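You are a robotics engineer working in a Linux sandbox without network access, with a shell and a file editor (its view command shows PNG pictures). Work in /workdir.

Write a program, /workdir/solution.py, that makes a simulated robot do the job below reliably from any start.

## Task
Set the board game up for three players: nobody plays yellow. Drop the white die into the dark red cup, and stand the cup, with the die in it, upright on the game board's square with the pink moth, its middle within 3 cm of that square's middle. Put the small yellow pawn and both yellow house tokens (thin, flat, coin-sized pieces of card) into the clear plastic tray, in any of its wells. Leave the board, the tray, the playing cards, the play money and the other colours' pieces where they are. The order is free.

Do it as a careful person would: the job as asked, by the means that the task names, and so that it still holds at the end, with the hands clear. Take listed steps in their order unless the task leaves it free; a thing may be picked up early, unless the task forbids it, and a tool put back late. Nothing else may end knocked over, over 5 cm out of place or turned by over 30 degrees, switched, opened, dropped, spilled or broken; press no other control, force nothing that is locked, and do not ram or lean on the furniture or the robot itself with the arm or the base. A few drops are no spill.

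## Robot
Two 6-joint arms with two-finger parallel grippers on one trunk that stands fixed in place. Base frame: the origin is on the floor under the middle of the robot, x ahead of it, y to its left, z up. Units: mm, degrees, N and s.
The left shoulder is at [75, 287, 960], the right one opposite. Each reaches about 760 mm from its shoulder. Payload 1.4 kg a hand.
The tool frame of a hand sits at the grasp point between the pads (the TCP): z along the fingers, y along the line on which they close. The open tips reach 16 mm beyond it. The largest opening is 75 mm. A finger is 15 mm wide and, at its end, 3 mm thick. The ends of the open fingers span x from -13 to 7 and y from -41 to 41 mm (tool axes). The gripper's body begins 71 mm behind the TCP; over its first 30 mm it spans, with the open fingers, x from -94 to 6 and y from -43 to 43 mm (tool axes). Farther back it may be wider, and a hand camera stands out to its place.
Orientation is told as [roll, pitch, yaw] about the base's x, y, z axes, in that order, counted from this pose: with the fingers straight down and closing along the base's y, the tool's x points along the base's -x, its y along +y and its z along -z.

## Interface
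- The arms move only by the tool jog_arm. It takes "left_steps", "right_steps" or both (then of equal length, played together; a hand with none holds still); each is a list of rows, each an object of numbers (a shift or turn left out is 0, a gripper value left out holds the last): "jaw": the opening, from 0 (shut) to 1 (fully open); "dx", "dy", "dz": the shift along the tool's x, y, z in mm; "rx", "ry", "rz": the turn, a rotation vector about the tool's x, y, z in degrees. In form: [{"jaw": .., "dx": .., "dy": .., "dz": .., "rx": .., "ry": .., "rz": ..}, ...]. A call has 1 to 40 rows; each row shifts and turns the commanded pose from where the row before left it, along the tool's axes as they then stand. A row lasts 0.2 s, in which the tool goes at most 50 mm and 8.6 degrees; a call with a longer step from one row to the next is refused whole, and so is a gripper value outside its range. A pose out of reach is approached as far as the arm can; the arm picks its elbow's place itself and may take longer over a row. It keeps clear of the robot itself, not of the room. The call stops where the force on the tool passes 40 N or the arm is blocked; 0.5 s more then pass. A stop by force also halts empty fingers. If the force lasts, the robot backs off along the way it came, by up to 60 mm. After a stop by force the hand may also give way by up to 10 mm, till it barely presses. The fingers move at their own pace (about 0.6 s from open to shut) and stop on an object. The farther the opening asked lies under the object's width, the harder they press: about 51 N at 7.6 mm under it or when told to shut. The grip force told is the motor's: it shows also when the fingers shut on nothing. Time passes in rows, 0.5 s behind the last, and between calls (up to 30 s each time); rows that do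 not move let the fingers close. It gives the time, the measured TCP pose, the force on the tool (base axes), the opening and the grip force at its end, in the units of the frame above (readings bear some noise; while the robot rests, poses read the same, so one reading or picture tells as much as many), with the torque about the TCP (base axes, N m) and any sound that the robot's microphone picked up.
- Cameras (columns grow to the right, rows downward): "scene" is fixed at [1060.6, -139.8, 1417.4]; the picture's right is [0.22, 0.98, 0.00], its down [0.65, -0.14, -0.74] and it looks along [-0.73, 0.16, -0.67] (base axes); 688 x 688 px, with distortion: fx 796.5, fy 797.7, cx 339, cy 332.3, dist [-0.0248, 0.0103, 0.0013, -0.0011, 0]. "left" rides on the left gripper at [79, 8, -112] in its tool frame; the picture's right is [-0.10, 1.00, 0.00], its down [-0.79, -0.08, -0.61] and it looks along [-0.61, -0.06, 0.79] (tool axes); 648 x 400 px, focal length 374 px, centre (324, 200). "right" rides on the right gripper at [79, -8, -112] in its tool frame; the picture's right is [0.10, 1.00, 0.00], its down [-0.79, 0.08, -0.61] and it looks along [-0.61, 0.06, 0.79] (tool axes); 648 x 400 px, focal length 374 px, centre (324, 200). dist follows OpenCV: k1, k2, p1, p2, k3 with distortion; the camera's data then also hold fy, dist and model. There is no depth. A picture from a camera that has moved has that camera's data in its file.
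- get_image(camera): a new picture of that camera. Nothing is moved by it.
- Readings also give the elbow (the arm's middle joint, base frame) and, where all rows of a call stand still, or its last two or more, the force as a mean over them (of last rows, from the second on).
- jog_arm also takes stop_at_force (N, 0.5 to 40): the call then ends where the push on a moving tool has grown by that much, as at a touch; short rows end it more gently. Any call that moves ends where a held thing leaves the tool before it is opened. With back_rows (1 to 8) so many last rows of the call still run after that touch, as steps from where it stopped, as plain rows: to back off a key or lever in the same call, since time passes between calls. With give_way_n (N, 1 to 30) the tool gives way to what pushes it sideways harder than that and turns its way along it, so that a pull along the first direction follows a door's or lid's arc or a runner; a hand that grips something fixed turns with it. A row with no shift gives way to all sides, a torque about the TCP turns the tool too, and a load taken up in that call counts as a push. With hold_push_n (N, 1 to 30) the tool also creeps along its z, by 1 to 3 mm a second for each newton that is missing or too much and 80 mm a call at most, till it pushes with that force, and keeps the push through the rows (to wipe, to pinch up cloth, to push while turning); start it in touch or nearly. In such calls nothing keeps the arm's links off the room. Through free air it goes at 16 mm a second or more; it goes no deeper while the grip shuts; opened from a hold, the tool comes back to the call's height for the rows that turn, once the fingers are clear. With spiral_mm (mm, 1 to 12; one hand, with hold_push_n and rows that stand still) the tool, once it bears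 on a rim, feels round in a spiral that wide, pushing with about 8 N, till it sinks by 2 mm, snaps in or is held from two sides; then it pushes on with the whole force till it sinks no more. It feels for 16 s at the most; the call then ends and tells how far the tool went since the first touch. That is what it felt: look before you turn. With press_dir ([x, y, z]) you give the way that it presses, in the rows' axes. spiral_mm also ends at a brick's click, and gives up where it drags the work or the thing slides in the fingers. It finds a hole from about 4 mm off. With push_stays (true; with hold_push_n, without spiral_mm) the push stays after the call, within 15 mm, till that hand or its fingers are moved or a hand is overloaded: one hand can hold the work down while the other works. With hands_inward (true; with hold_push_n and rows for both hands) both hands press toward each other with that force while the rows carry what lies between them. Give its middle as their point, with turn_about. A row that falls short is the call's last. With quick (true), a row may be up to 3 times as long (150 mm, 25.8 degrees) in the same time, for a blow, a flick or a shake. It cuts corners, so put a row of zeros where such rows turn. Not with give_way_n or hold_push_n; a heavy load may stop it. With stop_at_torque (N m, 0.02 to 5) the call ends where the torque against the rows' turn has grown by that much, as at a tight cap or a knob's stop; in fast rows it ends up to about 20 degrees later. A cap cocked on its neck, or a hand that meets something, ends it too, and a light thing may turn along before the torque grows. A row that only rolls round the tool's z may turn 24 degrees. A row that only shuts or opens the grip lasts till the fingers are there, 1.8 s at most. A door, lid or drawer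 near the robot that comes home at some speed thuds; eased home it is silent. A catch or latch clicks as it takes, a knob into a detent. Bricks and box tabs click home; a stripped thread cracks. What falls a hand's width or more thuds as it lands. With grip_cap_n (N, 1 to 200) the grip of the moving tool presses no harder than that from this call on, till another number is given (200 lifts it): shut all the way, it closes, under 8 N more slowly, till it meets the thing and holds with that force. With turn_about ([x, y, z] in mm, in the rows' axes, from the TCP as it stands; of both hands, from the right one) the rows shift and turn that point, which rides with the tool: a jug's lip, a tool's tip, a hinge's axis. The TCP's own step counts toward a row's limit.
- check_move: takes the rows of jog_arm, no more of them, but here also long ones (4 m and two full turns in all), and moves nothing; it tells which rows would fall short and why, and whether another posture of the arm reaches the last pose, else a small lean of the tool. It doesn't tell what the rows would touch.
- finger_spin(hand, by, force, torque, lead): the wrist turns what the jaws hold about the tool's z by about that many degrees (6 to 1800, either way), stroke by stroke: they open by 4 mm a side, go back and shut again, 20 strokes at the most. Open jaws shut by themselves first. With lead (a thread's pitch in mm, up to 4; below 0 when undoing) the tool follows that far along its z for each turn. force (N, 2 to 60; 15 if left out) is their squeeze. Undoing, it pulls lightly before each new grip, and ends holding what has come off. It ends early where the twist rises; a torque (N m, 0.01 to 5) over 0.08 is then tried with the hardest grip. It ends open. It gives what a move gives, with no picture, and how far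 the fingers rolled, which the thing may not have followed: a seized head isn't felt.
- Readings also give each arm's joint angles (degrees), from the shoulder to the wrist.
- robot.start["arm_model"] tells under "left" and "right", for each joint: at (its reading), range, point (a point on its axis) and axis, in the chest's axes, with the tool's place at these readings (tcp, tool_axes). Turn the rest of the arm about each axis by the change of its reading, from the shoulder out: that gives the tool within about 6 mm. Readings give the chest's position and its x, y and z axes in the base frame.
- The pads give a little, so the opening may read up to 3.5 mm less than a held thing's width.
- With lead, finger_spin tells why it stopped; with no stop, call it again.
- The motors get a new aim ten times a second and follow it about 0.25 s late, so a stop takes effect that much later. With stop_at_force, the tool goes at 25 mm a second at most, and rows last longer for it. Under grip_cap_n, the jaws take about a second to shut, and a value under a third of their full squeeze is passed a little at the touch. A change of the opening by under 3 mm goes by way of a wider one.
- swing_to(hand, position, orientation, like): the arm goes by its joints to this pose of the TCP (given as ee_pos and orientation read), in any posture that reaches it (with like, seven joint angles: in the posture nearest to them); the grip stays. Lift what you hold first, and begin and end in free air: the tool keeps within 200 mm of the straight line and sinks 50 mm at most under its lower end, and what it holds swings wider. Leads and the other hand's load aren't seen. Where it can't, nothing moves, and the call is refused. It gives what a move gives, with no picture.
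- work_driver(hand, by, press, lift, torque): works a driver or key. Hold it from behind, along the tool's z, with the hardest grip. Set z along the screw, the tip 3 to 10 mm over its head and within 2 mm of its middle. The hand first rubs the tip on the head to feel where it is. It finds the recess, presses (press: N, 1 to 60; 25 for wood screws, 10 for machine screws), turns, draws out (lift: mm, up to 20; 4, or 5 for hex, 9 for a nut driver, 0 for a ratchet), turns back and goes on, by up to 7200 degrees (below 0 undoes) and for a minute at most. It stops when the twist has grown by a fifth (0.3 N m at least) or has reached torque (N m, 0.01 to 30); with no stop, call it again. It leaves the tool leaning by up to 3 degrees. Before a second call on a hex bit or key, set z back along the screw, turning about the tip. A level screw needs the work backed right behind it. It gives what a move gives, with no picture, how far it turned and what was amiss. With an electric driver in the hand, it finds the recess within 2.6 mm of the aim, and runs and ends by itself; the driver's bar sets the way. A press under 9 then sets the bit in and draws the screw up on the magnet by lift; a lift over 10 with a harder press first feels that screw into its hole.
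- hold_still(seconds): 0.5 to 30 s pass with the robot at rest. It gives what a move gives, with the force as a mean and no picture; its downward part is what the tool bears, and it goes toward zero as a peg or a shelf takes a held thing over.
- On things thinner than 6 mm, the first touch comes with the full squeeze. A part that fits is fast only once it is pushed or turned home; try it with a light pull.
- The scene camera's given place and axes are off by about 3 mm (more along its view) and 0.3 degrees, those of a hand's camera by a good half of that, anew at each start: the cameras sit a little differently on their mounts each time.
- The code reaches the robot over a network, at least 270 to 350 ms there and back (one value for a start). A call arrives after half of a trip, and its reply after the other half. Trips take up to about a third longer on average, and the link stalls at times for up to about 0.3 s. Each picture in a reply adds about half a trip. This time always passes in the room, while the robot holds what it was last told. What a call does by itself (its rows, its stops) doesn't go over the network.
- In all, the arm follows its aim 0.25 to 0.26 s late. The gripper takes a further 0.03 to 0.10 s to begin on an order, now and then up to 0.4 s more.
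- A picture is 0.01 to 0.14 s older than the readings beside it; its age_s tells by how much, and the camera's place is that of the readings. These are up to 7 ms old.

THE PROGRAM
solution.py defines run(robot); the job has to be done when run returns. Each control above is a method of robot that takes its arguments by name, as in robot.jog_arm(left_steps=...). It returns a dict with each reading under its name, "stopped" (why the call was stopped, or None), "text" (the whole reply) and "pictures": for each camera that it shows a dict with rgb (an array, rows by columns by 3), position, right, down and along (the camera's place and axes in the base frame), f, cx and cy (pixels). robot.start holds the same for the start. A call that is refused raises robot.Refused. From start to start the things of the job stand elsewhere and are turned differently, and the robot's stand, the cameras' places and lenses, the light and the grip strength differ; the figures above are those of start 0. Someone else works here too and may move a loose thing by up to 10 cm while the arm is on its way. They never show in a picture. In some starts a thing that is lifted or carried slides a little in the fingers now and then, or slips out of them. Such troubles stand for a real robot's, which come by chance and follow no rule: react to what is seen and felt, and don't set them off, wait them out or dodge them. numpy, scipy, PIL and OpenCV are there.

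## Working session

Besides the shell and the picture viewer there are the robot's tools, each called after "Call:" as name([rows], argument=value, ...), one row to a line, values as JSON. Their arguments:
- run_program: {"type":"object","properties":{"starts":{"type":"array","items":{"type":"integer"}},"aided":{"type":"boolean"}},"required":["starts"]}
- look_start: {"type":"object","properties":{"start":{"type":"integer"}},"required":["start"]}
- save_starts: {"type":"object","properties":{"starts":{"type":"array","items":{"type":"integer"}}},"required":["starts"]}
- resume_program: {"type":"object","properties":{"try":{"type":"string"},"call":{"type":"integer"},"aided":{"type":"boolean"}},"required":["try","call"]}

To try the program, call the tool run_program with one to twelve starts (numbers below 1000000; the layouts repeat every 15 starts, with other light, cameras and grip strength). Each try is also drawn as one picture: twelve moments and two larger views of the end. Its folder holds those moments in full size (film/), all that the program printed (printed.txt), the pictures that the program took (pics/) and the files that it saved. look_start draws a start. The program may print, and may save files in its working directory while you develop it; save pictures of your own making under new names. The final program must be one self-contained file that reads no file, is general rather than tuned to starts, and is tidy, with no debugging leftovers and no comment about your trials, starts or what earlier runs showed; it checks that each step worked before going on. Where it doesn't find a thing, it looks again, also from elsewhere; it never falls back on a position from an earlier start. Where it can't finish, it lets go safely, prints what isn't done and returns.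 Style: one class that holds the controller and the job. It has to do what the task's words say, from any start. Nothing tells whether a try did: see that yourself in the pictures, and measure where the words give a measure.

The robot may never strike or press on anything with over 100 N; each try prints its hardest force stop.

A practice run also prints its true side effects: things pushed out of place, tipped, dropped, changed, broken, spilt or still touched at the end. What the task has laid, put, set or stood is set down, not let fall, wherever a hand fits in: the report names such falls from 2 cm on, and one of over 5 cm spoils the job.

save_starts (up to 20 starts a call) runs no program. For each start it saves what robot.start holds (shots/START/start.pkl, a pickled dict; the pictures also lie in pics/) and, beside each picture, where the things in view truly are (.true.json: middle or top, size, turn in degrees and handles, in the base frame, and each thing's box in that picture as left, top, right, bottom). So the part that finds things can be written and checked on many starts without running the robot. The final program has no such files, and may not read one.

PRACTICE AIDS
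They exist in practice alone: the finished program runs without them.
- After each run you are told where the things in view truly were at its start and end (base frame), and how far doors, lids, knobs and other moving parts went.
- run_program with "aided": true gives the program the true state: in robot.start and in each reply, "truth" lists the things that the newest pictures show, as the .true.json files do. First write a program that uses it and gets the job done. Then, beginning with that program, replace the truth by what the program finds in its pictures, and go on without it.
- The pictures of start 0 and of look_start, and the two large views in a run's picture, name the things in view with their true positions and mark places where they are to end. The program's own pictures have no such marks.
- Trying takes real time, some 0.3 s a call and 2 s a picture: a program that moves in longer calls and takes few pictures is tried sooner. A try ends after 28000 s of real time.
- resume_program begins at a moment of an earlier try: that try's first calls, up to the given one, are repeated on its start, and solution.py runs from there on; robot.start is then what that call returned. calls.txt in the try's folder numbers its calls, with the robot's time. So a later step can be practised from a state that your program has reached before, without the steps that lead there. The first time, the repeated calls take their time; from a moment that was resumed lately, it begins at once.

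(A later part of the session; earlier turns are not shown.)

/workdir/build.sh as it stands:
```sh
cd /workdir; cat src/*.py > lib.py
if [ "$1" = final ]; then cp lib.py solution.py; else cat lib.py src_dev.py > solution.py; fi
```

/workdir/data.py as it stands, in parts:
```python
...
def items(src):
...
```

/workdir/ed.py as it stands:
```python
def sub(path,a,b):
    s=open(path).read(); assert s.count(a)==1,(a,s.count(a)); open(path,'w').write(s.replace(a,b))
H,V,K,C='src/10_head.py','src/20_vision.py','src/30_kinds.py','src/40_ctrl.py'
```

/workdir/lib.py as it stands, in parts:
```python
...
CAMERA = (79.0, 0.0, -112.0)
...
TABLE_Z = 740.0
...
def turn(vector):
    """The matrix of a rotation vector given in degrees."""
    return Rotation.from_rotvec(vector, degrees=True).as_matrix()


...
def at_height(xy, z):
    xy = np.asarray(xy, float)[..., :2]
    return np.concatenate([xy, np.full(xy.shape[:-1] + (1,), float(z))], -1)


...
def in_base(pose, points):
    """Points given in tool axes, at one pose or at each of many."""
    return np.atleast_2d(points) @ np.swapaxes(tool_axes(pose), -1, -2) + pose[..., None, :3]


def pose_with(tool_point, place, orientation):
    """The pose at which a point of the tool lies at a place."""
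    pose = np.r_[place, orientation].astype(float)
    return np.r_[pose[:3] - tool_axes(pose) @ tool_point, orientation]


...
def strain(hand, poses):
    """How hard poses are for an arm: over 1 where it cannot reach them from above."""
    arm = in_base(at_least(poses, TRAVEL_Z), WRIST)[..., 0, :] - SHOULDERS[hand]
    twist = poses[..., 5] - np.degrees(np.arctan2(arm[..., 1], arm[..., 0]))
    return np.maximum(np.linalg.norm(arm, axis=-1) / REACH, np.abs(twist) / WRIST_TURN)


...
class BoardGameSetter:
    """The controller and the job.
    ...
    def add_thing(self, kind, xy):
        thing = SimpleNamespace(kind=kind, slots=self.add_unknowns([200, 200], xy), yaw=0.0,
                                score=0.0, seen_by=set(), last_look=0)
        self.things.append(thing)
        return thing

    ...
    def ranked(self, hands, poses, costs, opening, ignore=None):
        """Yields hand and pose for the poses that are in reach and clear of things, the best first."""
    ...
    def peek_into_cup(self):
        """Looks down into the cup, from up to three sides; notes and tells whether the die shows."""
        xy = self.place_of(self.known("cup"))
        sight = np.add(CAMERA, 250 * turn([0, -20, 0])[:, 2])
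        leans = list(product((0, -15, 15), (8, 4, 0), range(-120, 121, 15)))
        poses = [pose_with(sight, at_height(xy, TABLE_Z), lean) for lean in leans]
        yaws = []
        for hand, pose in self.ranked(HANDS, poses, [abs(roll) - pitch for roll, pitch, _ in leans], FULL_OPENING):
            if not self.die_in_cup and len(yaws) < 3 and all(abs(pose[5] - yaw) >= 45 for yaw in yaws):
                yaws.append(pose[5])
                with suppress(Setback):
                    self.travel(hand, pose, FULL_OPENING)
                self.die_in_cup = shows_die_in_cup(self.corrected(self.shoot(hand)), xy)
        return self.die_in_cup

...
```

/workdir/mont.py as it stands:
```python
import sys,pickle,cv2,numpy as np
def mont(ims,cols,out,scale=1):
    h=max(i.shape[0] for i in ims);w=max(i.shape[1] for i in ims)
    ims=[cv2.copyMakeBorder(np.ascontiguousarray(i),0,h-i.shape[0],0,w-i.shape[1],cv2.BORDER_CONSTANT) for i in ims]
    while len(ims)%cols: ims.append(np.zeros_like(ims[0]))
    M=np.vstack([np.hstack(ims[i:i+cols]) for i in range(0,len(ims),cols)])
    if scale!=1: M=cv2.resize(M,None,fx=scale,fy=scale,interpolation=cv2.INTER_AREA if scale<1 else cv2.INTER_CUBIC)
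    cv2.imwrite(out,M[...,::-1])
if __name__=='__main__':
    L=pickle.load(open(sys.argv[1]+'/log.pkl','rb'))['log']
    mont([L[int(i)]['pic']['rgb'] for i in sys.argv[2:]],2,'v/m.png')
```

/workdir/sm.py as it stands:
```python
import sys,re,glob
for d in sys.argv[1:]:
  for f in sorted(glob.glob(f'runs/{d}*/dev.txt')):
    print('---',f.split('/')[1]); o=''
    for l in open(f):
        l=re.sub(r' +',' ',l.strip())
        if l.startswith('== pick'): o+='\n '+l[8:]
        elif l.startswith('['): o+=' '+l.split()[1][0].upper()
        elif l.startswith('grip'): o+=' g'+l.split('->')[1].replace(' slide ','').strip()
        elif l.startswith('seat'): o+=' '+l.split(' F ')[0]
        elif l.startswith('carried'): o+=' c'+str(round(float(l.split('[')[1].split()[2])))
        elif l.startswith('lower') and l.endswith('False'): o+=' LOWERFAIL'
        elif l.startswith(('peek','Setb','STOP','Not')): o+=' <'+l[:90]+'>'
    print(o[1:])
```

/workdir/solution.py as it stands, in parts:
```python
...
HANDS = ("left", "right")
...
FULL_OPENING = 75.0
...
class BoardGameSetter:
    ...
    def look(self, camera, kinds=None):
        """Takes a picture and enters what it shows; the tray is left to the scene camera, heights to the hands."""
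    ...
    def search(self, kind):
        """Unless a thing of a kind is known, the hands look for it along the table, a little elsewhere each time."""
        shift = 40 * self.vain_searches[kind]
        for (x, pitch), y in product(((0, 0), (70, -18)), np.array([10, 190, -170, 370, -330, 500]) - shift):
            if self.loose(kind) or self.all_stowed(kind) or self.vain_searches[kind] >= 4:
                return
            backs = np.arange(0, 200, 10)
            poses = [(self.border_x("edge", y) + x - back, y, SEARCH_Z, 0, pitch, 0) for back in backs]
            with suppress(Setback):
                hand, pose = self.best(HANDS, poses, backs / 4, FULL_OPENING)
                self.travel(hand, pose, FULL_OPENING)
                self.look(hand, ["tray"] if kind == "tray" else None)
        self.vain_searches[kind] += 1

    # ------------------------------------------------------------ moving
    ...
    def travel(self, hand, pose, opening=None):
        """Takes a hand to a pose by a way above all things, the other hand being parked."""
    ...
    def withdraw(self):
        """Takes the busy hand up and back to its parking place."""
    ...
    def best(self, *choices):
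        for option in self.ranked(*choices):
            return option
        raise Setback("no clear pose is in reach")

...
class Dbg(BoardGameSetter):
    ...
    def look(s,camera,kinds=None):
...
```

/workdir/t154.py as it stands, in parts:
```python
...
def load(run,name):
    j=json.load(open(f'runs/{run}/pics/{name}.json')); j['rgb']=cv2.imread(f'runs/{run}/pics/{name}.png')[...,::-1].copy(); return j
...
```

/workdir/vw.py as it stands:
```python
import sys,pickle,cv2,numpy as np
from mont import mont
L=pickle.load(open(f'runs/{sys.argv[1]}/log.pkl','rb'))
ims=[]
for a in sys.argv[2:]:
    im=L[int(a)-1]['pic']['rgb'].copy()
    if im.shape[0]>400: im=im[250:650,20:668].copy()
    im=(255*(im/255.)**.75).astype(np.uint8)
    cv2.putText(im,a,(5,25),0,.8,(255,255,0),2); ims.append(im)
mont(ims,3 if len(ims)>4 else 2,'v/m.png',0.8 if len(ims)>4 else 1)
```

```bash
cd /workdir && python - <<'E'
from ed import *
sub(C,'''            with suppress(Setback):
                hand, pose = self.best(HANDS, poses, backs / 4, FULL_OPENING)
                self.travel(hand, pose, FULL_OPENING)
                self.look(hand, ["tray"] if kind == "tray" else None)
''','''            hand, pose = self.best(HANDS, poses, backs / 4, FULL_OPENING)
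            with suppress(Setback):
                self.travel(hand, pose, FULL_OPENING)
            self.look(hand, ["tray"] if kind == "tray" else None)
''')
E
cat > exp14.py <<'E'

# ======== fault injection: the scene camera is blind to some kinds
import os,json
_S=int(os.getcwd().split('start')[-1]); _F=json.load(open('/workdir/faults.json')).get(str(_S),{})
_finds=Dbg.finds
def finds(s,shot,kind,area):
    view,f=_finds(s,shot,kind,area)
    if shot.camera=='scene' and kind in _F.get('blind',[]): f=[]
    return view,f
Dbg.finds=finds
_ss=Dbg.should_show
Dbg.should_show=lambda s,shot,t: _ss(s,shot,t) and not (shot.camera=='scene' and t.kind in _F.get('blind',[]))
if _F.get('cup_first'):
    _os=Dbg.open_steps
    Dbg.open_steps=lambda s: dict(sorted(_os(s).items(),key=lambda kv:'moth' not in kv[0]))
E
cat > faults.json <<'E'
{"4":{"cup_first":1,"blind":["die"]},"19":{"blind":["token","upended token","pawn"]},"34":{"blind":["cup"]},"49":{"blind":["moth"]},"64":{"blind":["tray"]}}
E
sh build.sh && cat exp14.py >> solution.py && python - <<'E'
import json,glob
for s in range(15):
    f=glob.glob(f'/workdir/shots/{s}/**/*scene*.true.json',recursive=True)
    if f:
        j=json.load(open(f[0])); T=j['things'] if isinstance(j,dict) else j
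        print(s,[(q['name'][:9],[round(v) for v in q.get('centre',q.get('top'))[:2]]) for q in T if q['name'] in('die','dice cup','pink moth square','clear game tray','yellow house token')])
E
```

```text
0 [('die', [458, -23]), ('dice cup', [424, -136]), ('pink moth', [545, -219]), ('clear gam', [594, 152]), ('yellow ho', [427, 121]), ('yellow ho', [408, 164])]
1 [('die', [457, 16]), ('dice cup', [468, -107]), ('pink moth', [545, -219]), ('clear gam', [612, 191]), ('yellow ho', [407, 153]), ('yellow ho', [412, 309])]
2 [('die', [371, 4]), ('dice cup', [363, -83]), ('pink moth', [495, -219]), ('clear gam', [543, 106]), ('yellow ho', [375, 177]), ('yellow ho', [378, 275])]
3 [('die', [383, -22]), ('dice cup', [365, -142]), ('pink moth', [495, -219]), ('clear gam', [562, 87]), ('yellow ho', [406, 180]), ('yellow ho', [400, 359])]
4 [('die', [449, 37]), ('dice cup', [476, -171]), ('pink moth', [595, -219]), ('clear gam', [672, 171]), ('yellow ho', [488, 227]), ('yellow ho', [453, 185])]
5 [('die', [338, -24]), ('dice cup', [400, -83]), ('pink moth', [495, -218]), ('clear gam', [564, 93]), ('yellow ho', [375, 190]), ('yellow ho', [411, 344])]
6 [('die', [408, 30]), ('dice cup', [416, -109]), ('pink moth', [545, -169]), ('clear gam', [576, 232]), ('yellow ho', [393, 76]), ('yellow ho', [447, 354])]
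7 [('die', [453, 99]), ('dice cup', [415, -90]), ('pink moth', [545, -169]), ('clear gam', [618, 191]), ('yellow ho', [466, 62]), ('yellow ho', [389, 428])]
8 [('die', [398, 15]), ('dice cup', [417, -80]), ('pink moth', [545, -169]), ('clear gam', [619, 164]), ('yellow ho', [426, 334]), ('yellow ho', [503, 399])]
9 [('die', [373, 34]), ('dice cup', [400, -86]), ('pink moth', [495, -169]), ('clear gam', [568, 180]), ('yellow ho', [394, 333]), ('yellow ho', [401, 214])]
10 [('die', [431, 24]), ('dice cup', [432, -68]), ('pink moth', [545, -169]), ('clear gam', [601, 94]), ('yellow ho', [410, 147]), ('yellow ho', [457, 400])]
11 [('die', [351, -24]), ('dice cup', [390, -87]), ('pink moth', [495, -169]), ('clear gam', [570, 121]), ('yellow ho', [393, 48]), ('yellow ho', [368, 443])]
12 [('die', [447, -50]), ('dice cup', [433, -162]), ('pink moth', [545, -219]), ('clear gam', [570, 60]), ('yellow ho', [388, 150]), ('yellow ho', [390, 294])]
13 [('die', [347, 15]), ('dice cup', [399, -98]), ('pink moth', [495, -169]), ('clear gam', [566, 117]), ('yellow ho', [403, 298]), ('yellow ho', [450, 314])]
14 [('die', [348, -27]), ('dice cup', [375, -123]), ('pink moth', [495, -218]), ('clear gam', [542, 84]), ('yellow ho', [402, 242]), ('yellow ho', [404, 315])]
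```

Call:
run_program(starts=[4,19,34,49,64,154], aided=true)

```text
start 4: the program ran to its end; ended at 1168 s after 549 calls; force stops 0; side effects: none; picture: runs/043_start4/film.png
truly, at the start (base frame, mm): die middle [449.0, 37.0, 746.0], turned -177.0 degrees; dice cup middle [476.0, -171.0, 778.0], turned -174.0 degrees; pink moth square top [595.0, -219.0, 741.0], turned -90.0 degrees; yellow pawn middle [475.0, 53.0, 745.0], turned -90.0 degrees; clear game tray middle [672.0, 171.0, 753.0], turned 134.0 degrees; yellow house token middle [488.0, 227.0, 740.0], turned 43.0 degrees; yellow house token middle [453.0, 185.0, 740.0], turned -43.0 degrees; yellow-backed purple crab card middle [493.0, -249.0, 740.0]; yellow-backed sand crab card middle [497.0, -249.0, 742.0]; yellow-backed golden moth card middle [500.0, -247.0, 744.0]; yellow-backed night moth card middle [499.0, -247.0, 743.0]; yellow-backed turtle card middle [495.0, -251.0, 741.0]; yellow-backed silver whale card middle [503.0, -247.0, 746.0]; yellow-backed red crane card middle [502.0, -248.0, 745.0]; yellow-backed speckled hen card middle [501.0, -250.0, 744.0]; yellow-backed starfish card middle [506.0, -253.0, 742.0]
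truly, at the end (base frame, mm): die middle [577.0, -223.0, 751.0], turned 26.0 degrees; dice cup middle [590.0, -224.0, 778.0], turned -177.0 degrees; pink moth square top [595.0, -219.0, 741.0], turned -90.0 degrees; yellow pawn middle [616.0, 120.0, 749.0], turned -45.0 degrees; clear game tray middle [672.0, 171.0, 753.0], turned 134.0 degrees; yellow house token middle [640.0, 176.0, 744.0], turned 45.0 degrees; yellow house token middle [600.0, 143.0, 744.0], turned -45.0 degrees; blue-backed golden carp card middle [504.0, -352.0, 746.0]; blue-backed squid card middle [500.0, -357.0, 741.0]; yellow-backed purple crab card middle [493.0, -249.0, 740.0]; blue-backed blue whale card middle [502.0, -343.0, 741.0]; yellow-backed turtle card middle [495.0, -251.0, 741.0]; yellow-backed sand crab card middle [497.0, -249.0, 742.0]; blue-backed green snail card middle [505.0, -342.0, 742.0]; blue-backed yellow fish card middle [503.0, -359.0, 742.0]; blue-backed golden pheasant card middle [507.0, -353.0, 745.0]
truly, parts that move: game box lid turns from 0 (shut) to 150 (open) degrees: -0 at the start, -0 to -0 on the way, -0 at the end
Setback: the die does not show in the cup.
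Setback: the die does not show in the cup.
Setback: no hand can take the die to its place.
Setback: no hand can take the die to its place.
Setback: the die does not show in the cup.
Setback: the die does not show in the cup.
Setback: the die does not show in the cup.
Setback: the die does not show in the cup.
Setback: the die does not show in the cup.
Setback: the die does not show in the cup.
Setback: the die does not show in the cup.
Setback: the die does not show in the cup.
Not done: the die is not in the cup.

start 19: the program ran to its end; ended at 336 s after 152 calls; force stops 0; side effects: none; picture: runs/043_start19/film.png
truly, at the start (base frame, mm): die middle [449.0, 37.0, 746.0], turned -177.0 degrees; dice cup middle [476.0, -171.0, 778.0], turned -174.0 degrees; pink moth square top [595.0, -219.0, 741.0], turned -90.0 degrees; yellow pawn middle [475.0, 53.0, 745.0], turned -90.0 degrees; clear game tray middle [672.0, 171.0, 753.0], turned 134.0 degrees; yellow house token middle [488.0, 227.0, 740.0], turned 43.0 degrees; yellow house token middle [453.0, 185.0, 740.0], turned -43.0 degrees; yellow-backed purple crab card middle [493.0, -249.0, 740.0]; yellow-backed golden moth card middle [500.0, -247.0, 744.0]; yellow-backed sand crab card middle [497.0, -249.0, 742.0]; yellow-backed night moth card middle [499.0, -247.0, 743.0]; yellow-backed turtle card middle [495.0, -251.0, 741.0]; yellow-backed silver whale card middle [503.0, -247.0, 746.0]; yellow-backed white egret card middle [503.0, -247.0, 745.0]; yellow-backed red crane card middle [502.0, -248.0, 745.0]; yellow-backed speckled hen card middle [501.0, -250.0, 744.0]
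truly, at the end (base frame, mm): dice cup middle [600.0, -217.0, 778.0], turned -174.0 degrees; pink moth square top [595.0, -219.0, 741.0], turned -90.0 degrees; yellow pawn middle [582.0, 48.0, 749.0], turned -34.0 degrees; clear game tray middle [658.0, 101.0, 753.0], turned 134.0 degrees; yellow house token middle [583.0, 77.0, 744.0], turned 44.0 degrees; yellow house token middle [620.0, 107.0, 744.0], turned -108.0 degrees; blue-backed golden carp card middle [504.0, -352.0, 746.0]; blue-backed squid card middle [500.0, -357.0, 741.0]; blue-backed blue whale card middle [502.0, -343.0, 741.0]; yellow-backed purple crab card middle [493.0, -249.0, 740.0]; yellow-backed turtle card middle [495.0, -251.0, 741.0]; blue-backed green snail card middle [505.0, -342.0, 742.0]; blue-backed yellow fish card middle [503.0, -359.0, 742.0]; blue-backed golden pheasant card middle [507.0, -353.0, 745.0]; yellow-backed sand crab card middle [497.0, -249.0, 742.0]; blue-backed green carp card middle [507.0, -348.0, 745.0]
STOP stopped in row 7 (left hand): the held thing left the tool; the commanded pose is now the measured one
Setback: a move ended early: stopped in row 7 (left hand): the held thing left the tool; the commanded pose is now the measured one.
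STOP stopped in row 3 (left hand): the held thing left the tool; the commanded pose is now the measured one
Setback: a move ended early: stopped in row 3 (left hand): the held thing left the tool; the commanded pose is now the measured one.
The game is set up for three players.

start 34: the program ran to its end; ended at 321 s after 140 calls; force stops 0; side effects: none; picture: runs/043_start34/film.png
truly, at the start (base frame, mm): die middle [449.0, 37.0, 746.0], turned -177.0 degrees; dice cup middle [476.0, -171.0, 778.0], turned -174.0 degrees; pink moth square top [595.0, -219.0, 741.0], turned -90.0 degrees; yellow pawn middle [475.0, 53.0, 745.0], turned -90.0 degrees; clear game tray middle [672.0, 171.0, 753.0], turned 134.0 degrees; yellow house token middle [488.0, 227.0, 740.0], turned 43.0 degrees; yellow house token middle [453.0, 185.0, 740.0], turned -43.0 degrees; yellow-backed purple crab card middle [493.0, -249.0, 740.0]; yellow-backed golden moth card middle [500.0, -247.0, 744.0]; yellow-backed sand crab card middle [497.0, -249.0, 742.0]; yellow-backed night moth card middle [499.0, -247.0, 743.0]; yellow-backed silver whale card middle [503.0, -247.0, 746.0]; yellow-backed turtle card middle [495.0, -251.0, 741.0]; yellow-backed white egret card middle [503.0, -247.0, 745.0]; yellow-backed red crane card middle [502.0, -248.0, 745.0]; yellow-backed speckled hen card middle [501.0, -250.0, 744.0]
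truly, at the end (base frame, mm): dice cup middle [599.0, -217.0, 778.0], turned -178.0 degrees; pink moth square top [596.0, -219.0, 741.0], turned -90.0 degrees; yellow pawn middle [625.0, 119.0, 749.0], turned -47.0 degrees; clear game tray middle [672.0, 171.0, 753.0], turned 134.0 degrees; yellow house token middle [639.0, 176.0, 744.0], turned 44.0 degrees; yellow house token middle [601.0, 145.0, 744.0], turned -46.0 degrees; blue-backed golden carp card middle [504.0, -352.0, 746.0]; blue-backed blue whale card middle [502.0, -343.0, 741.0]; yellow-backed purple crab card middle [493.0, -249.0, 740.0]; yellow-backed turtle card middle [495.0, -251.0, 741.0]; blue-backed green snail card middle [505.0, -342.0, 742.0]; blue-backed yellow fish card middle [503.0, -359.0, 742.0]; blue-backed golden pheasant card middle [507.0, -353.0, 745.0]; yellow-backed sand crab card middle [497.0, -249.0, 742.0]; blue-backed green carp card middle [507.0, -348.0, 745.0]; blue-backed grey heron card middle [507.0, -344.0, 744.0]
The game is set up for three players.

start 49: the program ran to its end; ended at 411 s after 176 calls; force stops 0; side effects: none; picture: runs/043_start49/film.png
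truly, at the start (base frame, mm): die middle [449.0, 37.0, 746.0], turned -177.0 degrees; dice cup middle [476.0, -171.0, 778.0], turned -174.0 degrees; pink moth square top [595.0, -219.0, 741.0], turned -90.0 degrees; yellow pawn middle [475.0, 53.0, 745.0], turned -90.0 degrees; clear game tray middle [672.0, 171.0, 753.0], turned 134.0 degrees; yellow house token middle [488.0, 227.0, 740.0], turned 43.0 degrees; yellow house token middle [453.0, 185.0, 740.0], turned -43.0 degrees; yellow-backed purple crab card middle [493.0, -249.0, 740.0]; yellow-backed golden moth card middle [500.0, -247.0, 744.0]; yellow-backed night moth card middle [499.0, -247.0, 743.0]; yellow-backed sand crab card middle [497.0, -249.0, 742.0]; yellow-backed silver whale card middle [503.0, -247.0, 746.0]; yellow-backed turtle card middle [495.0, -251.0, 741.0]; yellow-backed red crane card middle [502.0, -248.0, 745.0]; yellow-backed speckled hen card middle [501.0, -250.0, 744.0]; yellow-backed starfish card middle [506.0, -253.0, 742.0]
truly, at the end (base frame, mm): dice cup middle [599.0, -217.0, 778.0], turned -175.0 degrees; pink moth square top [595.0, -219.0, 741.0], turned -90.0 degrees; yellow pawn middle [620.0, 106.0, 749.0], turned 144.0 degrees; clear game tray middle [672.0, 171.0, 753.0], turned 134.0 degrees; yellow house token middle [634.0, 181.0, 744.0], turned 45.0 degrees; yellow house token middle [597.0, 144.0, 744.0], turned -45.0 degrees; blue-backed golden carp card middle [504.0, -352.0, 746.0]; blue-backed squid card middle [500.0, -357.0, 741.0]; blue-backed blue whale card middle [502.0, -343.0, 741.0]; yellow-backed purple crab card middle [493.0, -249.0, 740.0]; yellow-backed turtle card middle [495.0, -251.0, 741.0]; blue-backed green snail card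 middle [505.0, -342.0, 742.0]; yellow-backed sand crab card middle [497.0, -249.0, 742.0]; blue-backed golden pheasant card middle [507.0, -353.0, 745.0]; blue-backed green carp card middle [507.0, -348.0, 745.0]; blue-backed grey heron card middle [507.0, -344.0, 744.0]
truly, parts that move: game box lid turns from 0 (shut) to 150 (open) degrees: -0 at the start, -0 to -0 on the way, -0 at the end
Setback: the pawn is not in the fingers.
The game is set up for three players.

start 64: the program ran to its end; ended at 309 s after 143 calls; force stops 0; side effects: none; picture: runs/043_start64/film.png
truly, at the start (base frame, mm): die middle [449.0, 37.0, 746.0], turned -177.0 degrees; dice cup middle [476.0, -171.0, 778.0], turned -174.0 degrees; pink moth square top [595.0, -219.0, 741.0], turned -90.0 degrees; yellow pawn middle [475.0, 53.0, 745.0], turned -90.0 degrees; clear game tray middle [672.0, 171.0, 753.0], turned 134.0 degrees; yellow house token middle [488.0, 227.0, 740.0], turned 43.0 degrees; yellow house token middle [453.0, 185.0, 740.0], turned -43.0 degrees; yellow-backed purple crab card middle [493.0, -249.0, 740.0]; yellow-backed sand crab card middle [497.0, -249.0, 742.0]; yellow-backed golden moth card middle [500.0, -247.0, 744.0]; yellow-backed night moth card middle [499.0, -247.0, 743.0]; yellow-backed turtle card middle [495.0, -251.0, 741.0]; yellow-backed silver whale card middle [503.0, -247.0, 746.0]; yellow-backed white egret card middle [503.0, -247.0, 745.0]; yellow-backed red crane card middle [502.0, -248.0, 745.0]; yellow-backed speckled hen card middle [501.0, -250.0, 744.0]
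truly, at the end (base frame, mm): dice cup middle [600.0, -220.0, 778.0], turned -174.0 degrees; pink moth square top [595.0, -219.0, 741.0], turned -90.0 degrees; yellow pawn middle [608.0, 116.0, 749.0], turned -37.0 degrees; clear game tray middle [672.0, 171.0, 753.0], turned 134.0 degrees; yellow house token middle [639.0, 179.0, 744.0], turned 44.0 degrees; yellow house token middle [602.0, 147.0, 744.0], turned -45.0 degrees; blue-backed golden carp card middle [504.0, -352.0, 746.0]; blue-backed squid card middle [500.0, -357.0, 741.0]; blue-backed blue whale card middle [502.0, -343.0, 741.0]; yellow-backed purple crab card middle [493.0, -249.0, 740.0]; yellow-backed turtle card middle [495.0, -251.0, 741.0]; blue-backed green snail card middle [505.0, -342.0, 742.0]; blue-backed yellow fish card middle [503.0, -359.0, 742.0]; blue-backed golden pheasant card middle [507.0, -353.0, 745.0]; yellow-backed sand crab card middle [497.0, -249.0, 742.0]; blue-backed green carp card middle [507.0, -348.0, 745.0]
truly, parts that move: game box lid turns from 0 (shut) to 150 (open) degrees: -0 at the start, -0 to -0 on the way, -0 at the end
The game is set up for three players.

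start 154: the program ran to its end; ended at 378 s after 172 calls; force stops 0; side effects: none; picture: runs/043_start154/film.png
truly, at the start (base frame, mm): die middle [449.0, 37.0, 746.0], turned -177.0 degrees; dice cup middle [476.0, -171.0, 778.0], turned -174.0 degrees; pink moth square top [595.0, -219.0, 741.0], turned -90.0 degrees; yellow pawn middle [475.0, 53.0, 745.0], turned -90.0 degrees; clear game tray middle [672.0, 171.0, 753.0], turned 134.0 degrees; yellow house token middle [488.0, 227.0, 740.0], turned 43.0 degrees; yellow house token middle [453.0, 185.0, 740.0], turned -43.0 degrees; yellow-backed purple crab card middle [493.0, -249.0, 740.0]; yellow-backed golden moth card middle [500.0, -247.0, 744.0]; yellow-backed sand crab card middle [497.0, -249.0, 742.0]; yellow-backed night moth card middle [499.0, -247.0, 743.0]; yellow-backed turtle card middle [495.0, -251.0, 741.0]; yellow-backed silver whale card middle [503.0, -247.0, 746.0]; yellow-backed red crane card middle [502.0, -248.0, 745.0]; yellow-backed speckled hen card middle [501.0, -250.0, 744.0]; yellow-backed starfish card middle [506.0, -253.0, 742.0]
truly, at the end (base frame, mm): dice cup middle [599.0, -218.0, 778.0], turned -175.0 degrees; pink moth square top [595.0, -219.0, 741.0], turned -90.0 degrees; yellow pawn middle [624.0, 180.0, 749.0], turned -14.0 degrees; clear game tray middle [672.0, 171.0, 753.0], turned 134.0 degrees; yellow house token middle [620.0, 121.0, 744.0], turned -75.0 degrees; yellow house token middle [597.0, 146.0, 744.0], turned -46.0 degrees; blue-backed golden carp card middle [504.0, -352.0, 746.0]; blue-backed blue whale card middle [502.0, -343.0, 741.0]; yellow-backed purple crab card middle [493.0, -249.0, 740.0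]; yellow-backed turtle card middle [495.0, -251.0, 741.0]; blue-backed green snail card middle [505.0, -342.0, 742.0]; blue-backed yellow fish card middle [503.0, -359.0, 742.0]; yellow-backed sand crab card middle [497.0, -249.0, 742.0]; blue-backed golden pheasant card middle [507.0, -353.0, 745.0]; blue-backed green carp card middle [507.0, -348.0, 745.0]; blue-backed grey heron card middle [507.0, -344.0, 744.0]
STOP stopped in row 6 (left hand): the held thing left the tool; the commanded pose is now the measured one
Setback: a move ended early: stopped in row 6 (left hand): the held thing left the tool; the commanded pose is now the measured one.
The game is set up for three players.
```

```bash
cd /workdir && grep -E "^== |^\[|peek|Setback|die\[" runs/043_start4/dev.txt | cut -c1-170 | head -70; python sm.py 043 | cut -c1-260 | grep -A12 -E "start49|start154|start19"
```

```text
[1 scene t=3.1] 
== pick cup
[2 right t=13.9] [ 416. -180.  879.    0.  -24.   -0.]
[3 right t=19.6] [ 471. -173.  857.   -0.  -25.   -0.]
[4 scene t=36.4] 
[5 scene t=53.7] 
[6 left t=64.4] [399.   9. 930.  -1.  -1.   0.]
     token[486. 222.] s0.89 e[-1.7 -5.1] | token[451. 180.] s0.92 e[-1.9 -5.2] | pawn[474.  48.]91 s0.86 e[-1.2 -5.1] | die[448.  31.]5 s0.90 e[-0.6 -5.8]   unseen: ['mot
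== pick die
[7 right t=75.2] [345.  21. 879.   1. -32.   4.]
     token[450. 180.] s0.89 e[-2.5 -4.5] | pawn[473.  49.]91 s0.82 e[-1.8 -3.9] | die[448.  33.]0 s0.89 e[-1.2 -4.3]   unseen: ['moth', 'tray', 'token', 'cup'] 2.7s
[8 right t=82.5] [440.  37. 797.   0. -32.  -0.]
     die[449.  33.]0 s0.86 e[-0.4 -4.3]   unseen: ['moth', 'tray', 'token', 'token', 'pawn', 'cup'] 2.2s
[9 right t=102.0] [ 592. -229.  851.   -0.  -25.   -0.]
[10 right t=120.7] [ 563. -236.  853.   14.    8.  -90.]
[11 right t=124.7] [ 561. -236.  869.    9.    7.  -54.]
[12 right t=128.2] [ 569. -242.  853.   15.    1.  -45.]
  peek False
Setback: the die does not show in the cup.
[13 scene t=133.8] 
[14 right t=143.3] [ 562. -238.  866.   16.    8.  -90.]
[15 right t=146.6] [ 557. -237.  861.   10.    8.  -49.]
[16 right t=150.1] [ 564. -243.  854.   15.    0.  -44.]
  peek False
[17 left t=159.2] [396.  11. 930.   0.  -0.   0.]
[18 left t=164.4] [425. 190. 920.   1.   1.   0.]
[19 right t=173.2] [ 421. -169.  927.    0.   -0.   -0.]
[20 left t=182.1] [427. 370. 926.   0.  -0.   1.]
[21 right t=190.6] [ 426. -331.  926.    0.   -0.   -1.]
[22 left t=200.2] [425. 497. 928.   0.  -1.   0.]
[23 left t=207.2] [466.  10. 928.   1. -17.  -1.]
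[24 left t=212.4] [494. 188. 922.  -0. -17.   0.]
[25 right t=222.5] [ 494. -173.  927.    0.  -18.   -0.]
[26 left t=233.3] [492. 371. 928.   1. -17.  -0.]
[27 right t=243.0] [ 492. -332.  926.   -0.  -18.   -1.]
[28 left t=253.2] [495. 496. 928.   1. -18.  -0.]
[29 right t=264.3] [ 561. -238.  865.   15.    8.  -90.]
[30 right t=267.5] [ 560. -237.  865.   10.    7.  -51.]
[31 right t=270.9] [ 560. -243.  846.   14.    1.  -45.]
  peek False
Setback: the die does not show in the cup.
[32 scene t=276.5] 
[33 right t=287.6] [ 558. -238.  863.   15.    8.  -90.]
[34 right t=290.6] [ 563. -237.  867.   11.    6.  -51.]
[35 right t=293.9] [ 559. -243.  846.   13.    2.  -45.]
  peek False
[36 right t=298.4] [400. -27. 925.   1.   1.   0.]
     token[452. 181.] s0.94 e[-0.9 -3.8] | pawn[475.  49.]90 s0.86 e[-0.4 -4. ] | die[526. 153.]140 s0.79 e[-50.5 376. ]   unseen: ['moth', 'tray', 'token', 'cup'] 2.9s
== pick die
Setback: no hand can take the die to its place.
[37 scene t=305.6] 
== pick token
[38 left t=316.0] [435. 182. 887.   1.  -0.   0.]
[39 left t=322.2] [454. 181. 791.  -0.  -1.   0.]
[40 scene t=344.3] 
[41 left t=354.5] [587. 140. 800.   1. -29.  -0.]
[42 scene t=363.3] 
== pick token
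[43 left t=372.1] [469. 225. 887.   0.  -0.   1.]
[44 left t=378.1] [488. 223. 791.   0.  -0.   0.]
[45 scene t=399.5] 
[46 left t=410.4] [624. 174. 801.   0. -29.  -0.]
[47 scene t=419.1] 
== pick pawn
[48 left t=429.7] [441.  53. 884.   1.  -6.   1.]
[49 left t=436.5] [472.  46. 797.  -0.  -7.  -0.]
[50 scene t=455.0] 
[51 left t=465.2] [608. 120. 796.  -1. -28. -30.]
[52 scene t=475.0] 
[53 right t=487.0] [ 559. -239.  866.   15.    8.  -90.]
--- 043_start154
S L
 die R R g12.7[3.3 1.8] c844 R g22.7[-1. -0.9] R <peek True> S
 cup R R g61.0[-0.3 -0.1] c819 S g75.0[-0.1 0.5] S
 token L L seat [-0.05, -0.12] roll -0.0 pitch 0 yaw 0 g19.7[-0. 0.2] c799 S g29.4[-0.1 -0.1] L S
 token L L seat [0.16, -0.08, -0.19] roll -0.3 pitch 0 yaw 0 g19.2[-0.4 0.6] <STOP stopped in row 6 (left hand): the held thing left the tool; the commanded pose is now> <Setback: a move ended early: stopped in row 6 (left hand): the held thing left the tool; 
 token L L L S
 pawn L L g25.6[0.1 1. ] c802 S g35.8[-0.2 0.8] L S
 token L L seat [0.21, 0.18, 0.05, -0.06] roll -0.8 pitch 0 yaw 90 g19.3[-0.4 -0.4] c787 S g29.5[ 0.5 -0.1] L S
--- 043_start19
S
 die R R g12.5[4.1 1.1] c845 R g22.5[-0.5 0. ] R <peek True> S
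 cup R R g61.2[-0.3 -0.3] c820 S g75.1[-0.2 0.5] S
 token L L seat [0.18, -0.03, -0.12] roll -0.1 pitch 0 yaw 0 g19.4[-0.4 0.4] <STOP stopped in row 7 (left hand): the held thing left the tool; the commanded pose is now> <Setback: a move ended early: stopped in row 7 (left hand): the held thing left the tool; 
 token L L seat [-0.18, 0.14, 0.03, -0.02] roll 0.2 pitch 0 yaw 0 g19.5[-0.2 -0. ] c803 S g29.6[-0.5 0.7] L S
 token L L seat [0.11, 0.11] roll 0.5 pitch 0 yaw 45 g19.5[ 0.6 -0.5] c789 S <STOP stopped in row 3 (left hand): the held thing left the tool; the commanded pose is now> <Setback: a move ended early: stopped in row 3 (left hand): the held thing left the tool; 
 pawn L L g26.1[0.3 2.5] c800 S g35.6[-0. -0.9] L S
--- 043_start34
S L
 die R R g12.6[4.8 3. ] c843 R g22.5[-0.2 0.2] R <peek True> S
 cup R R g61.1[0.4 0.2] c818 S g75.2[-11.1 -1.8] S L L R S
 token L L seat [-0.07, -0.15] roll 0.2 pitch 0 yaw 0 g19.6[-0.4 0.5] c805 S g29.6[ 0.1 -0.1] L S
--
--- 043_start49
S L L R L R L L L R
 die R R g12.3[5.2 4.4] c845 R g22.6[-1.3 0.1] R <peek True> S
 cup R R g60.7[-0.6 -0. ] c820 S g74.5[-0.6 -0.8] S
 token L L seat [-0.07, -0.12] roll -0.1 pitch 0 yaw 0 g19.4[-0.1 0.8] c799 S g29.6[-0.1 0.1] L S
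 token L L seat [0.03, -0.14] roll -0.2 pitch 0 yaw 0 g19.2[-0.1 1.4] c799 S g29.4[-0.5 -0.1] L S
 pawn L L L L g0.0[5. 0.6] <Setback: the pawn is not in the fingers.> g9.9[ 0.4 -0.4] L S
 pawn L L g25.9[1.1 1.5] c800 S g36.0[-0.1 -0. ] L S
--- 043_start64
S
 die R R g12.6[6.2 4. ] c845 R g22.4[-0.7 0.2] R <peek True> S
 cup R R g61.3[-0.7 0.4] c821 S g75.0[0.1 1. ] S L L R L R L L
 token L L seat [0.11, 0.1] roll 0.0 pitch 1 yaw 0 g19.6[ 0.3 -0.3] c799 S g29.5[-0.8 0.3] L S
```

```bash
cd /workdir && python vw.py 043_start4 10 11 12 36 && cp v/m.png v/m1.png; grep -n -A22 "== pick pawn" runs/043_start49/dev.txt | cut -c1-230 | head -40
```

```text
89:== pick pawn
90-[30 left t=305.4] [439.  52. 884.   1.  -5.   1.]
91-     pawn[476.  50.]91 s0.87 e[ 0.6 -2.9]   unseen: ['tray', 'moth', 'cup', 'token', 'token'] 2.0s
92-[31 left t=311.4] [474.  48. 798.  -0.  -7.   1.]
93-     pawn[479. -34.]66 s0.90 e[ 1.2 -3. ]   unseen: ['tray', 'moth', 'cup', 'token', 'token'] 2.7s
94-[32 left t=319.5] [389.   7. 874.   1. -30. -25.]
95-     pawn[480. -35.]65 s0.85 e[ 1.9 -3.6]   unseen: ['tray', 'moth', 'cup', 'token', 'token'] 2.4s
96-[33 left t=326.2] [474. -35. 800.  -0. -32. -25.]
97-     pawn[480. -35.]67 s0.92 e[ 2.4 -4.2]   unseen: ['tray', 'moth', 'cup', 'token', 'token'] 1.6s
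98-  lower left [473.5 -32.2 756.7   0.  -32.  -23.3] miss [-0.4  1.6  2.1  0.2  0.1 -0. ] lag [ 0.5 -3.4 11.  -0.3 -0.5 -0.5] True
99-  touch [-0.1 -0.  -0.3 -0.   0.1  0. ] lag 15.7
100-  grip left 42.4 -> 0.0 slide [5.  0.6]
101-Setback: the pawn is not in the fingers.
102-  grip left 0.0 -> 9.9 slide [ 0.4 -0.4]
103-[34 left t=345.4] [477. -30. 798.   0. -32. -23.]
104-     pawn[470. -29.]65 s0.91 e[ 4.  -6.5]   unseen: ['tray', 'moth', 'cup', 'token', 'token'] 1.7s
105-[35 scene t=354.6] 
106-     tray[672. 168.]134 s0.82 e[ 0.1 -2.6] | cup[ 600. -215.] s0.91 e[1.2 1.6] | token[598. 141.] s1.12 e[ 1.  -3.3] | token[635. 178.] s0.94 e[ 0.8 -3.2] | pawn[468. -28.]65 s0.91 e[ 2.4 -4.8]   unseen: ['moth'] 6.4s
107:== pick pawn
108-[36 left t=365.5] [413.   3. 882.   2. -17. -25.]
109-     token[598. 141.] s0.66 e[ 0.7 -3.4] | pawn[468. -28.]66 s0.86 e[ 1.8 -4.7]   unseen: ['tray', 'moth', 'cup', 'token'] 2.0s
110-[37 left t=371.5] [464. -28. 798.   0. -19. -24.]
111-     pawn[468. -27.]67 s0.89 e[ 1.6 -4.5]   unseen: ['tray', 'moth', 'cup', 'token', 'token'] 2.4s
112-  lower left [462.7 -25.4 757.1   0.  -18.  -23.1] miss [ 0.9  0.1  2.  -0.4 -0.3 -0.1] lag [ 0.9 -1.1  7.8 -0.1 -0.6 -0.5] True
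113-  touch [-0.  -0.9 -0.7  0.   0.  -0. ] lag 12.1
114-  grip left 41.9 -> 25.9 slide [1.1 1.5]
115-  carried pawn [606.9 102.8 799.9   0.4 -30.  -29.8] w 25.9 25.9
116-[38 scene t=389.0] 
117-     tray[672. 168.]133 s0.78 e[ 0.2 -2.6]   unseen: ['moth', 'cup', 'token', 'token'] 2.1s
118-  lower left [608.9 104.8 768.1   0.  -30.  -30. ] miss [ 1.1 -0.3 -0.7 -0.1 -0.2 -0. ] lag [ 2.2 -2.7  7.7 -0.2 -0.7  0.1] True
119-  grip left 25.9 -> 36.0 slide [-0.1 -0. ]
120-[39 left t=400.9] [606. 105. 801.  -1. -29. -30.]
121-     token[635. 178.] s1.13 e[ 1.2 -3.4] | pawn[622. 101.]68 s0.91 e[ 1.9 -5. ]   unseen: ['tray', 'moth', 'cup', 'token'] 2.5s
122-[40 scene t=410.7] 
123-     tray[672. 168.]133 s0.82 e[ 0.3 -2.6] | cup[ 600. -215.] s0.91 e[1.2 1.7] | token[598. 141.] s0.66 e[ 0.8 -3.4] | token[635. 178.] s1.13 e[ 1.1 -3.4] | pawn[622. 101.]68 s0.91 e[ 1.6 -4.6]   unseen: ['moth'] 6.4s
124-The game is set up for three players.
```

View /workdir/v/m1.png

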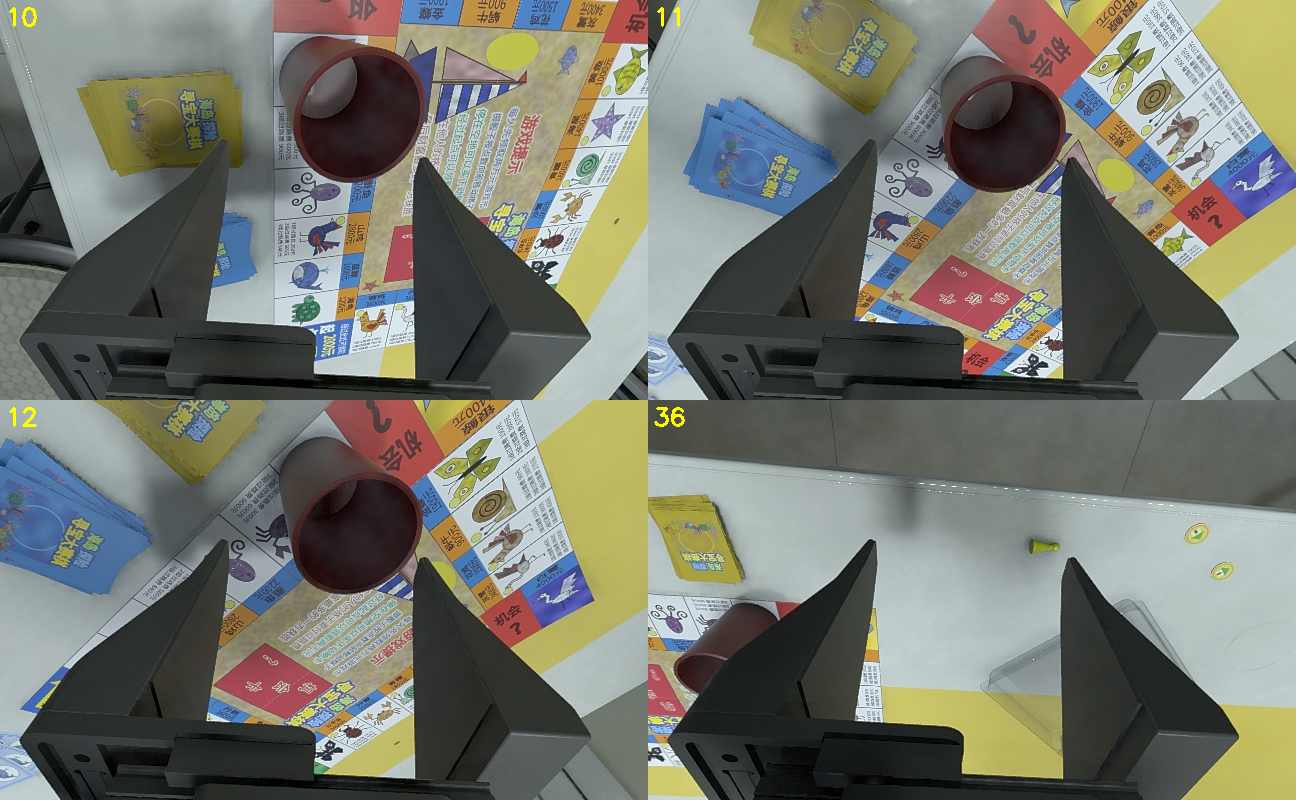

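```bash
cd /workdir && python - <<'E'
from ed import *
sub(C,'''        sight = np.add(CAMERA, 250 * turn([0, -20, 0])[:, 2])
        leans = list(product((0, -15, 15), (8, 4, 0), range(-120, 121, 15)))
        poses = [pose_with(sight, at_height(xy, TABLE_Z), lean) for lean in leans]
        yaws = []
        for hand, pose in self.ranked(HANDS, poses, [abs(roll) - pitch for roll, pitch, _ in leans], FULL_OPENING):
''','''        sight = 250 * turn([0, -20, 0])[:, 2]
        # A rolled hand reaches farther; its camera stays over the cup and sees it toward the picture's side.
        leans = list(product((0, -15, 15, -30, 30), (8, 4, 0), range(-120, 121, 15)))
        poses = [pose_with(CAMERA + turn([lean[0], 0, 0]) @ sight, at_height(xy, TABLE_Z), lean) for lean in leans]
        costs = [abs(roll) / 4 - pitch for roll, pitch, _ in leans]
        yaws = []
        for hand, pose in self.ranked(HANDS, poses, costs, FULL_OPENING):
''')
E
sh build.sh && cat > t156.py <<'E'
from lib import *
np.set_printoptions(precision=0,suppress=True,linewidth=200)
class R: pass
import pickle,glob
st=pickle.load(open(sorted(glob.glob('shots/*/start.pkl'))[0],'rb'))
r=R(); r.start=st
import lib
lib.shows_die_in_cup=lambda *a:False
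for xy in [(365,-140),(400,-85),(430,-70),(470,-107),(476,-171),(520,-60),(560,-100),(545,-169),(595,-219),(495,-219),(450,20)]:
  s=BoardGameSetter(r); s.add_thing('cup',np.array(xy,float)); s.busy='right'; s.command['right']=np.array([*xy,850,0,-20,0.])
  out=[]
  def travel(h,p,o=None): out.append(f"{h[0]}{p[3:]} eye{in_base(p,CAMERA)[0]-[*xy,0]} {float(strain(h,p)):.2f}")
  s.travel=travel; s.shoot=lambda h:None; s.corrected=lambda x:None
  s.peek_into_cup(); print(xy,' | '.join(out))
E
python t156.py
```

```text
(365, -140) r[0. 8. 0.] eye[-52.   0. 985.] 0.85 | r[  0.   8. -45.] eye[-37.  37. 985.] 0.77 | r[ 0.  8. 45.] eye[-37. -37. 985.] 0.85
(400, -85) r[  0.   8. -45.] eye[-37.  37. 985.] 0.86 | r[  0.   8. 105.] eye[ 13. -50. 985.] 0.87 | r[0. 8. 0.] eye[-52.   0. 985.] 0.95
(430, -70) r[  0.   8. -60.] eye[-26.  45. 985.] 0.88 | r[  0.   8. 120.] eye[ 26. -45. 985.] 0.89 | r[  0.   8. -15.] eye[-50.  13. 985.] 0.99
(470, -107) r[  0.   8. -75.] eye[-13.  50. 985.] 0.89 | r[  0.   8. 120.] eye[ 26. -45. 985.] 0.90 | r[ 30.   8. -30.] eye[-45.  26. 985.] 0.91
(476, -171) r[  0.   8. -75.] eye[-13.  50. 985.] 0.88 | r[  0.   8. 120.] eye[ 26. -45. 985.] 0.87 | r[-15.   8.  75.] eye[-13. -50. 985.] 0.92
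(520, -60) r[ 30.   8. -75.] eye[-13.  50. 985.] 0.88 | r[-30.   8. 120.] eye[ 26. -45. 985.] 0.90 | r[ 30.   4. -30.] eye[-60.  34. 980.] 0.99
(560, -100) r[ 30.   8. -75.] eye[-13.  50. 985.] 0.93 | r[-30.   8. 120.] eye[ 26. -45. 985.] 0.92
(545, -169) r[ 15.   8. -90.] eye[  0.  52. 985.] 0.90 | r[-15.   8. 120.] eye[ 26. -45. 985.] 0.91 | r[ 30.   8. -45.] eye[-37.  37. 985.] 0.99
(595, -219) r[ 30.   8. -90.] eye[  0.  52. 985.] 0.93 | r[-30.   8. 105.] eye[ 13. -50. 985.] 0.93
(495, -219) r[  0.   8. -90.] eye[  0.  52. 985.] 0.88 | r[  0.   8. 105.] eye[ 13. -50. 985.] 0.89 | r[ 30.   8. -45.] eye[-37.  37. 985.] 0.90
(450, 20) r[ 15.   8. -60.] eye[-26.  45. 985.] 0.92 | l[-15.   8.  60.] eye[-26. -45. 985.] 0.88 | r[-30.   8. 120.] eye[ 26. -45. 985.] 0.91
```

```bash
cd /workdir && cat >> exp14.py <<'E'
if _F.get('peeks'):
    _sd=shows_die_in_cup
    def shows_die_in_cup(v,n):
        print('The game view shows die:',_sd(v,n)); return False
    _pk=Dbg.peek_into_cup
    class Done(Exception): pass
    def pk(s):
        _pk(s); s.withdraw(); raise Done
    Dbg.peek_into_cup=pk
    _su=Dbg.set_up
    def su(s):
        with suppress(Done): _su(s)
    Dbg.set_up=su
E
cat > faults.json <<'E'
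{"4":{"cup_first":1,"peeks":1},"19":{"cup_first":1,"peeks":1},"8":{"cup_first":1,"peeks":1},"0":{"cup_first":1,"peeks":1},"1":{"peeks":1},"34":{"peeks":1},"10":{"peeks":1},"5":{"peeks":1}}
E
sh build.sh && cat exp14.py >> solution.py
```

```text
(no output)
```

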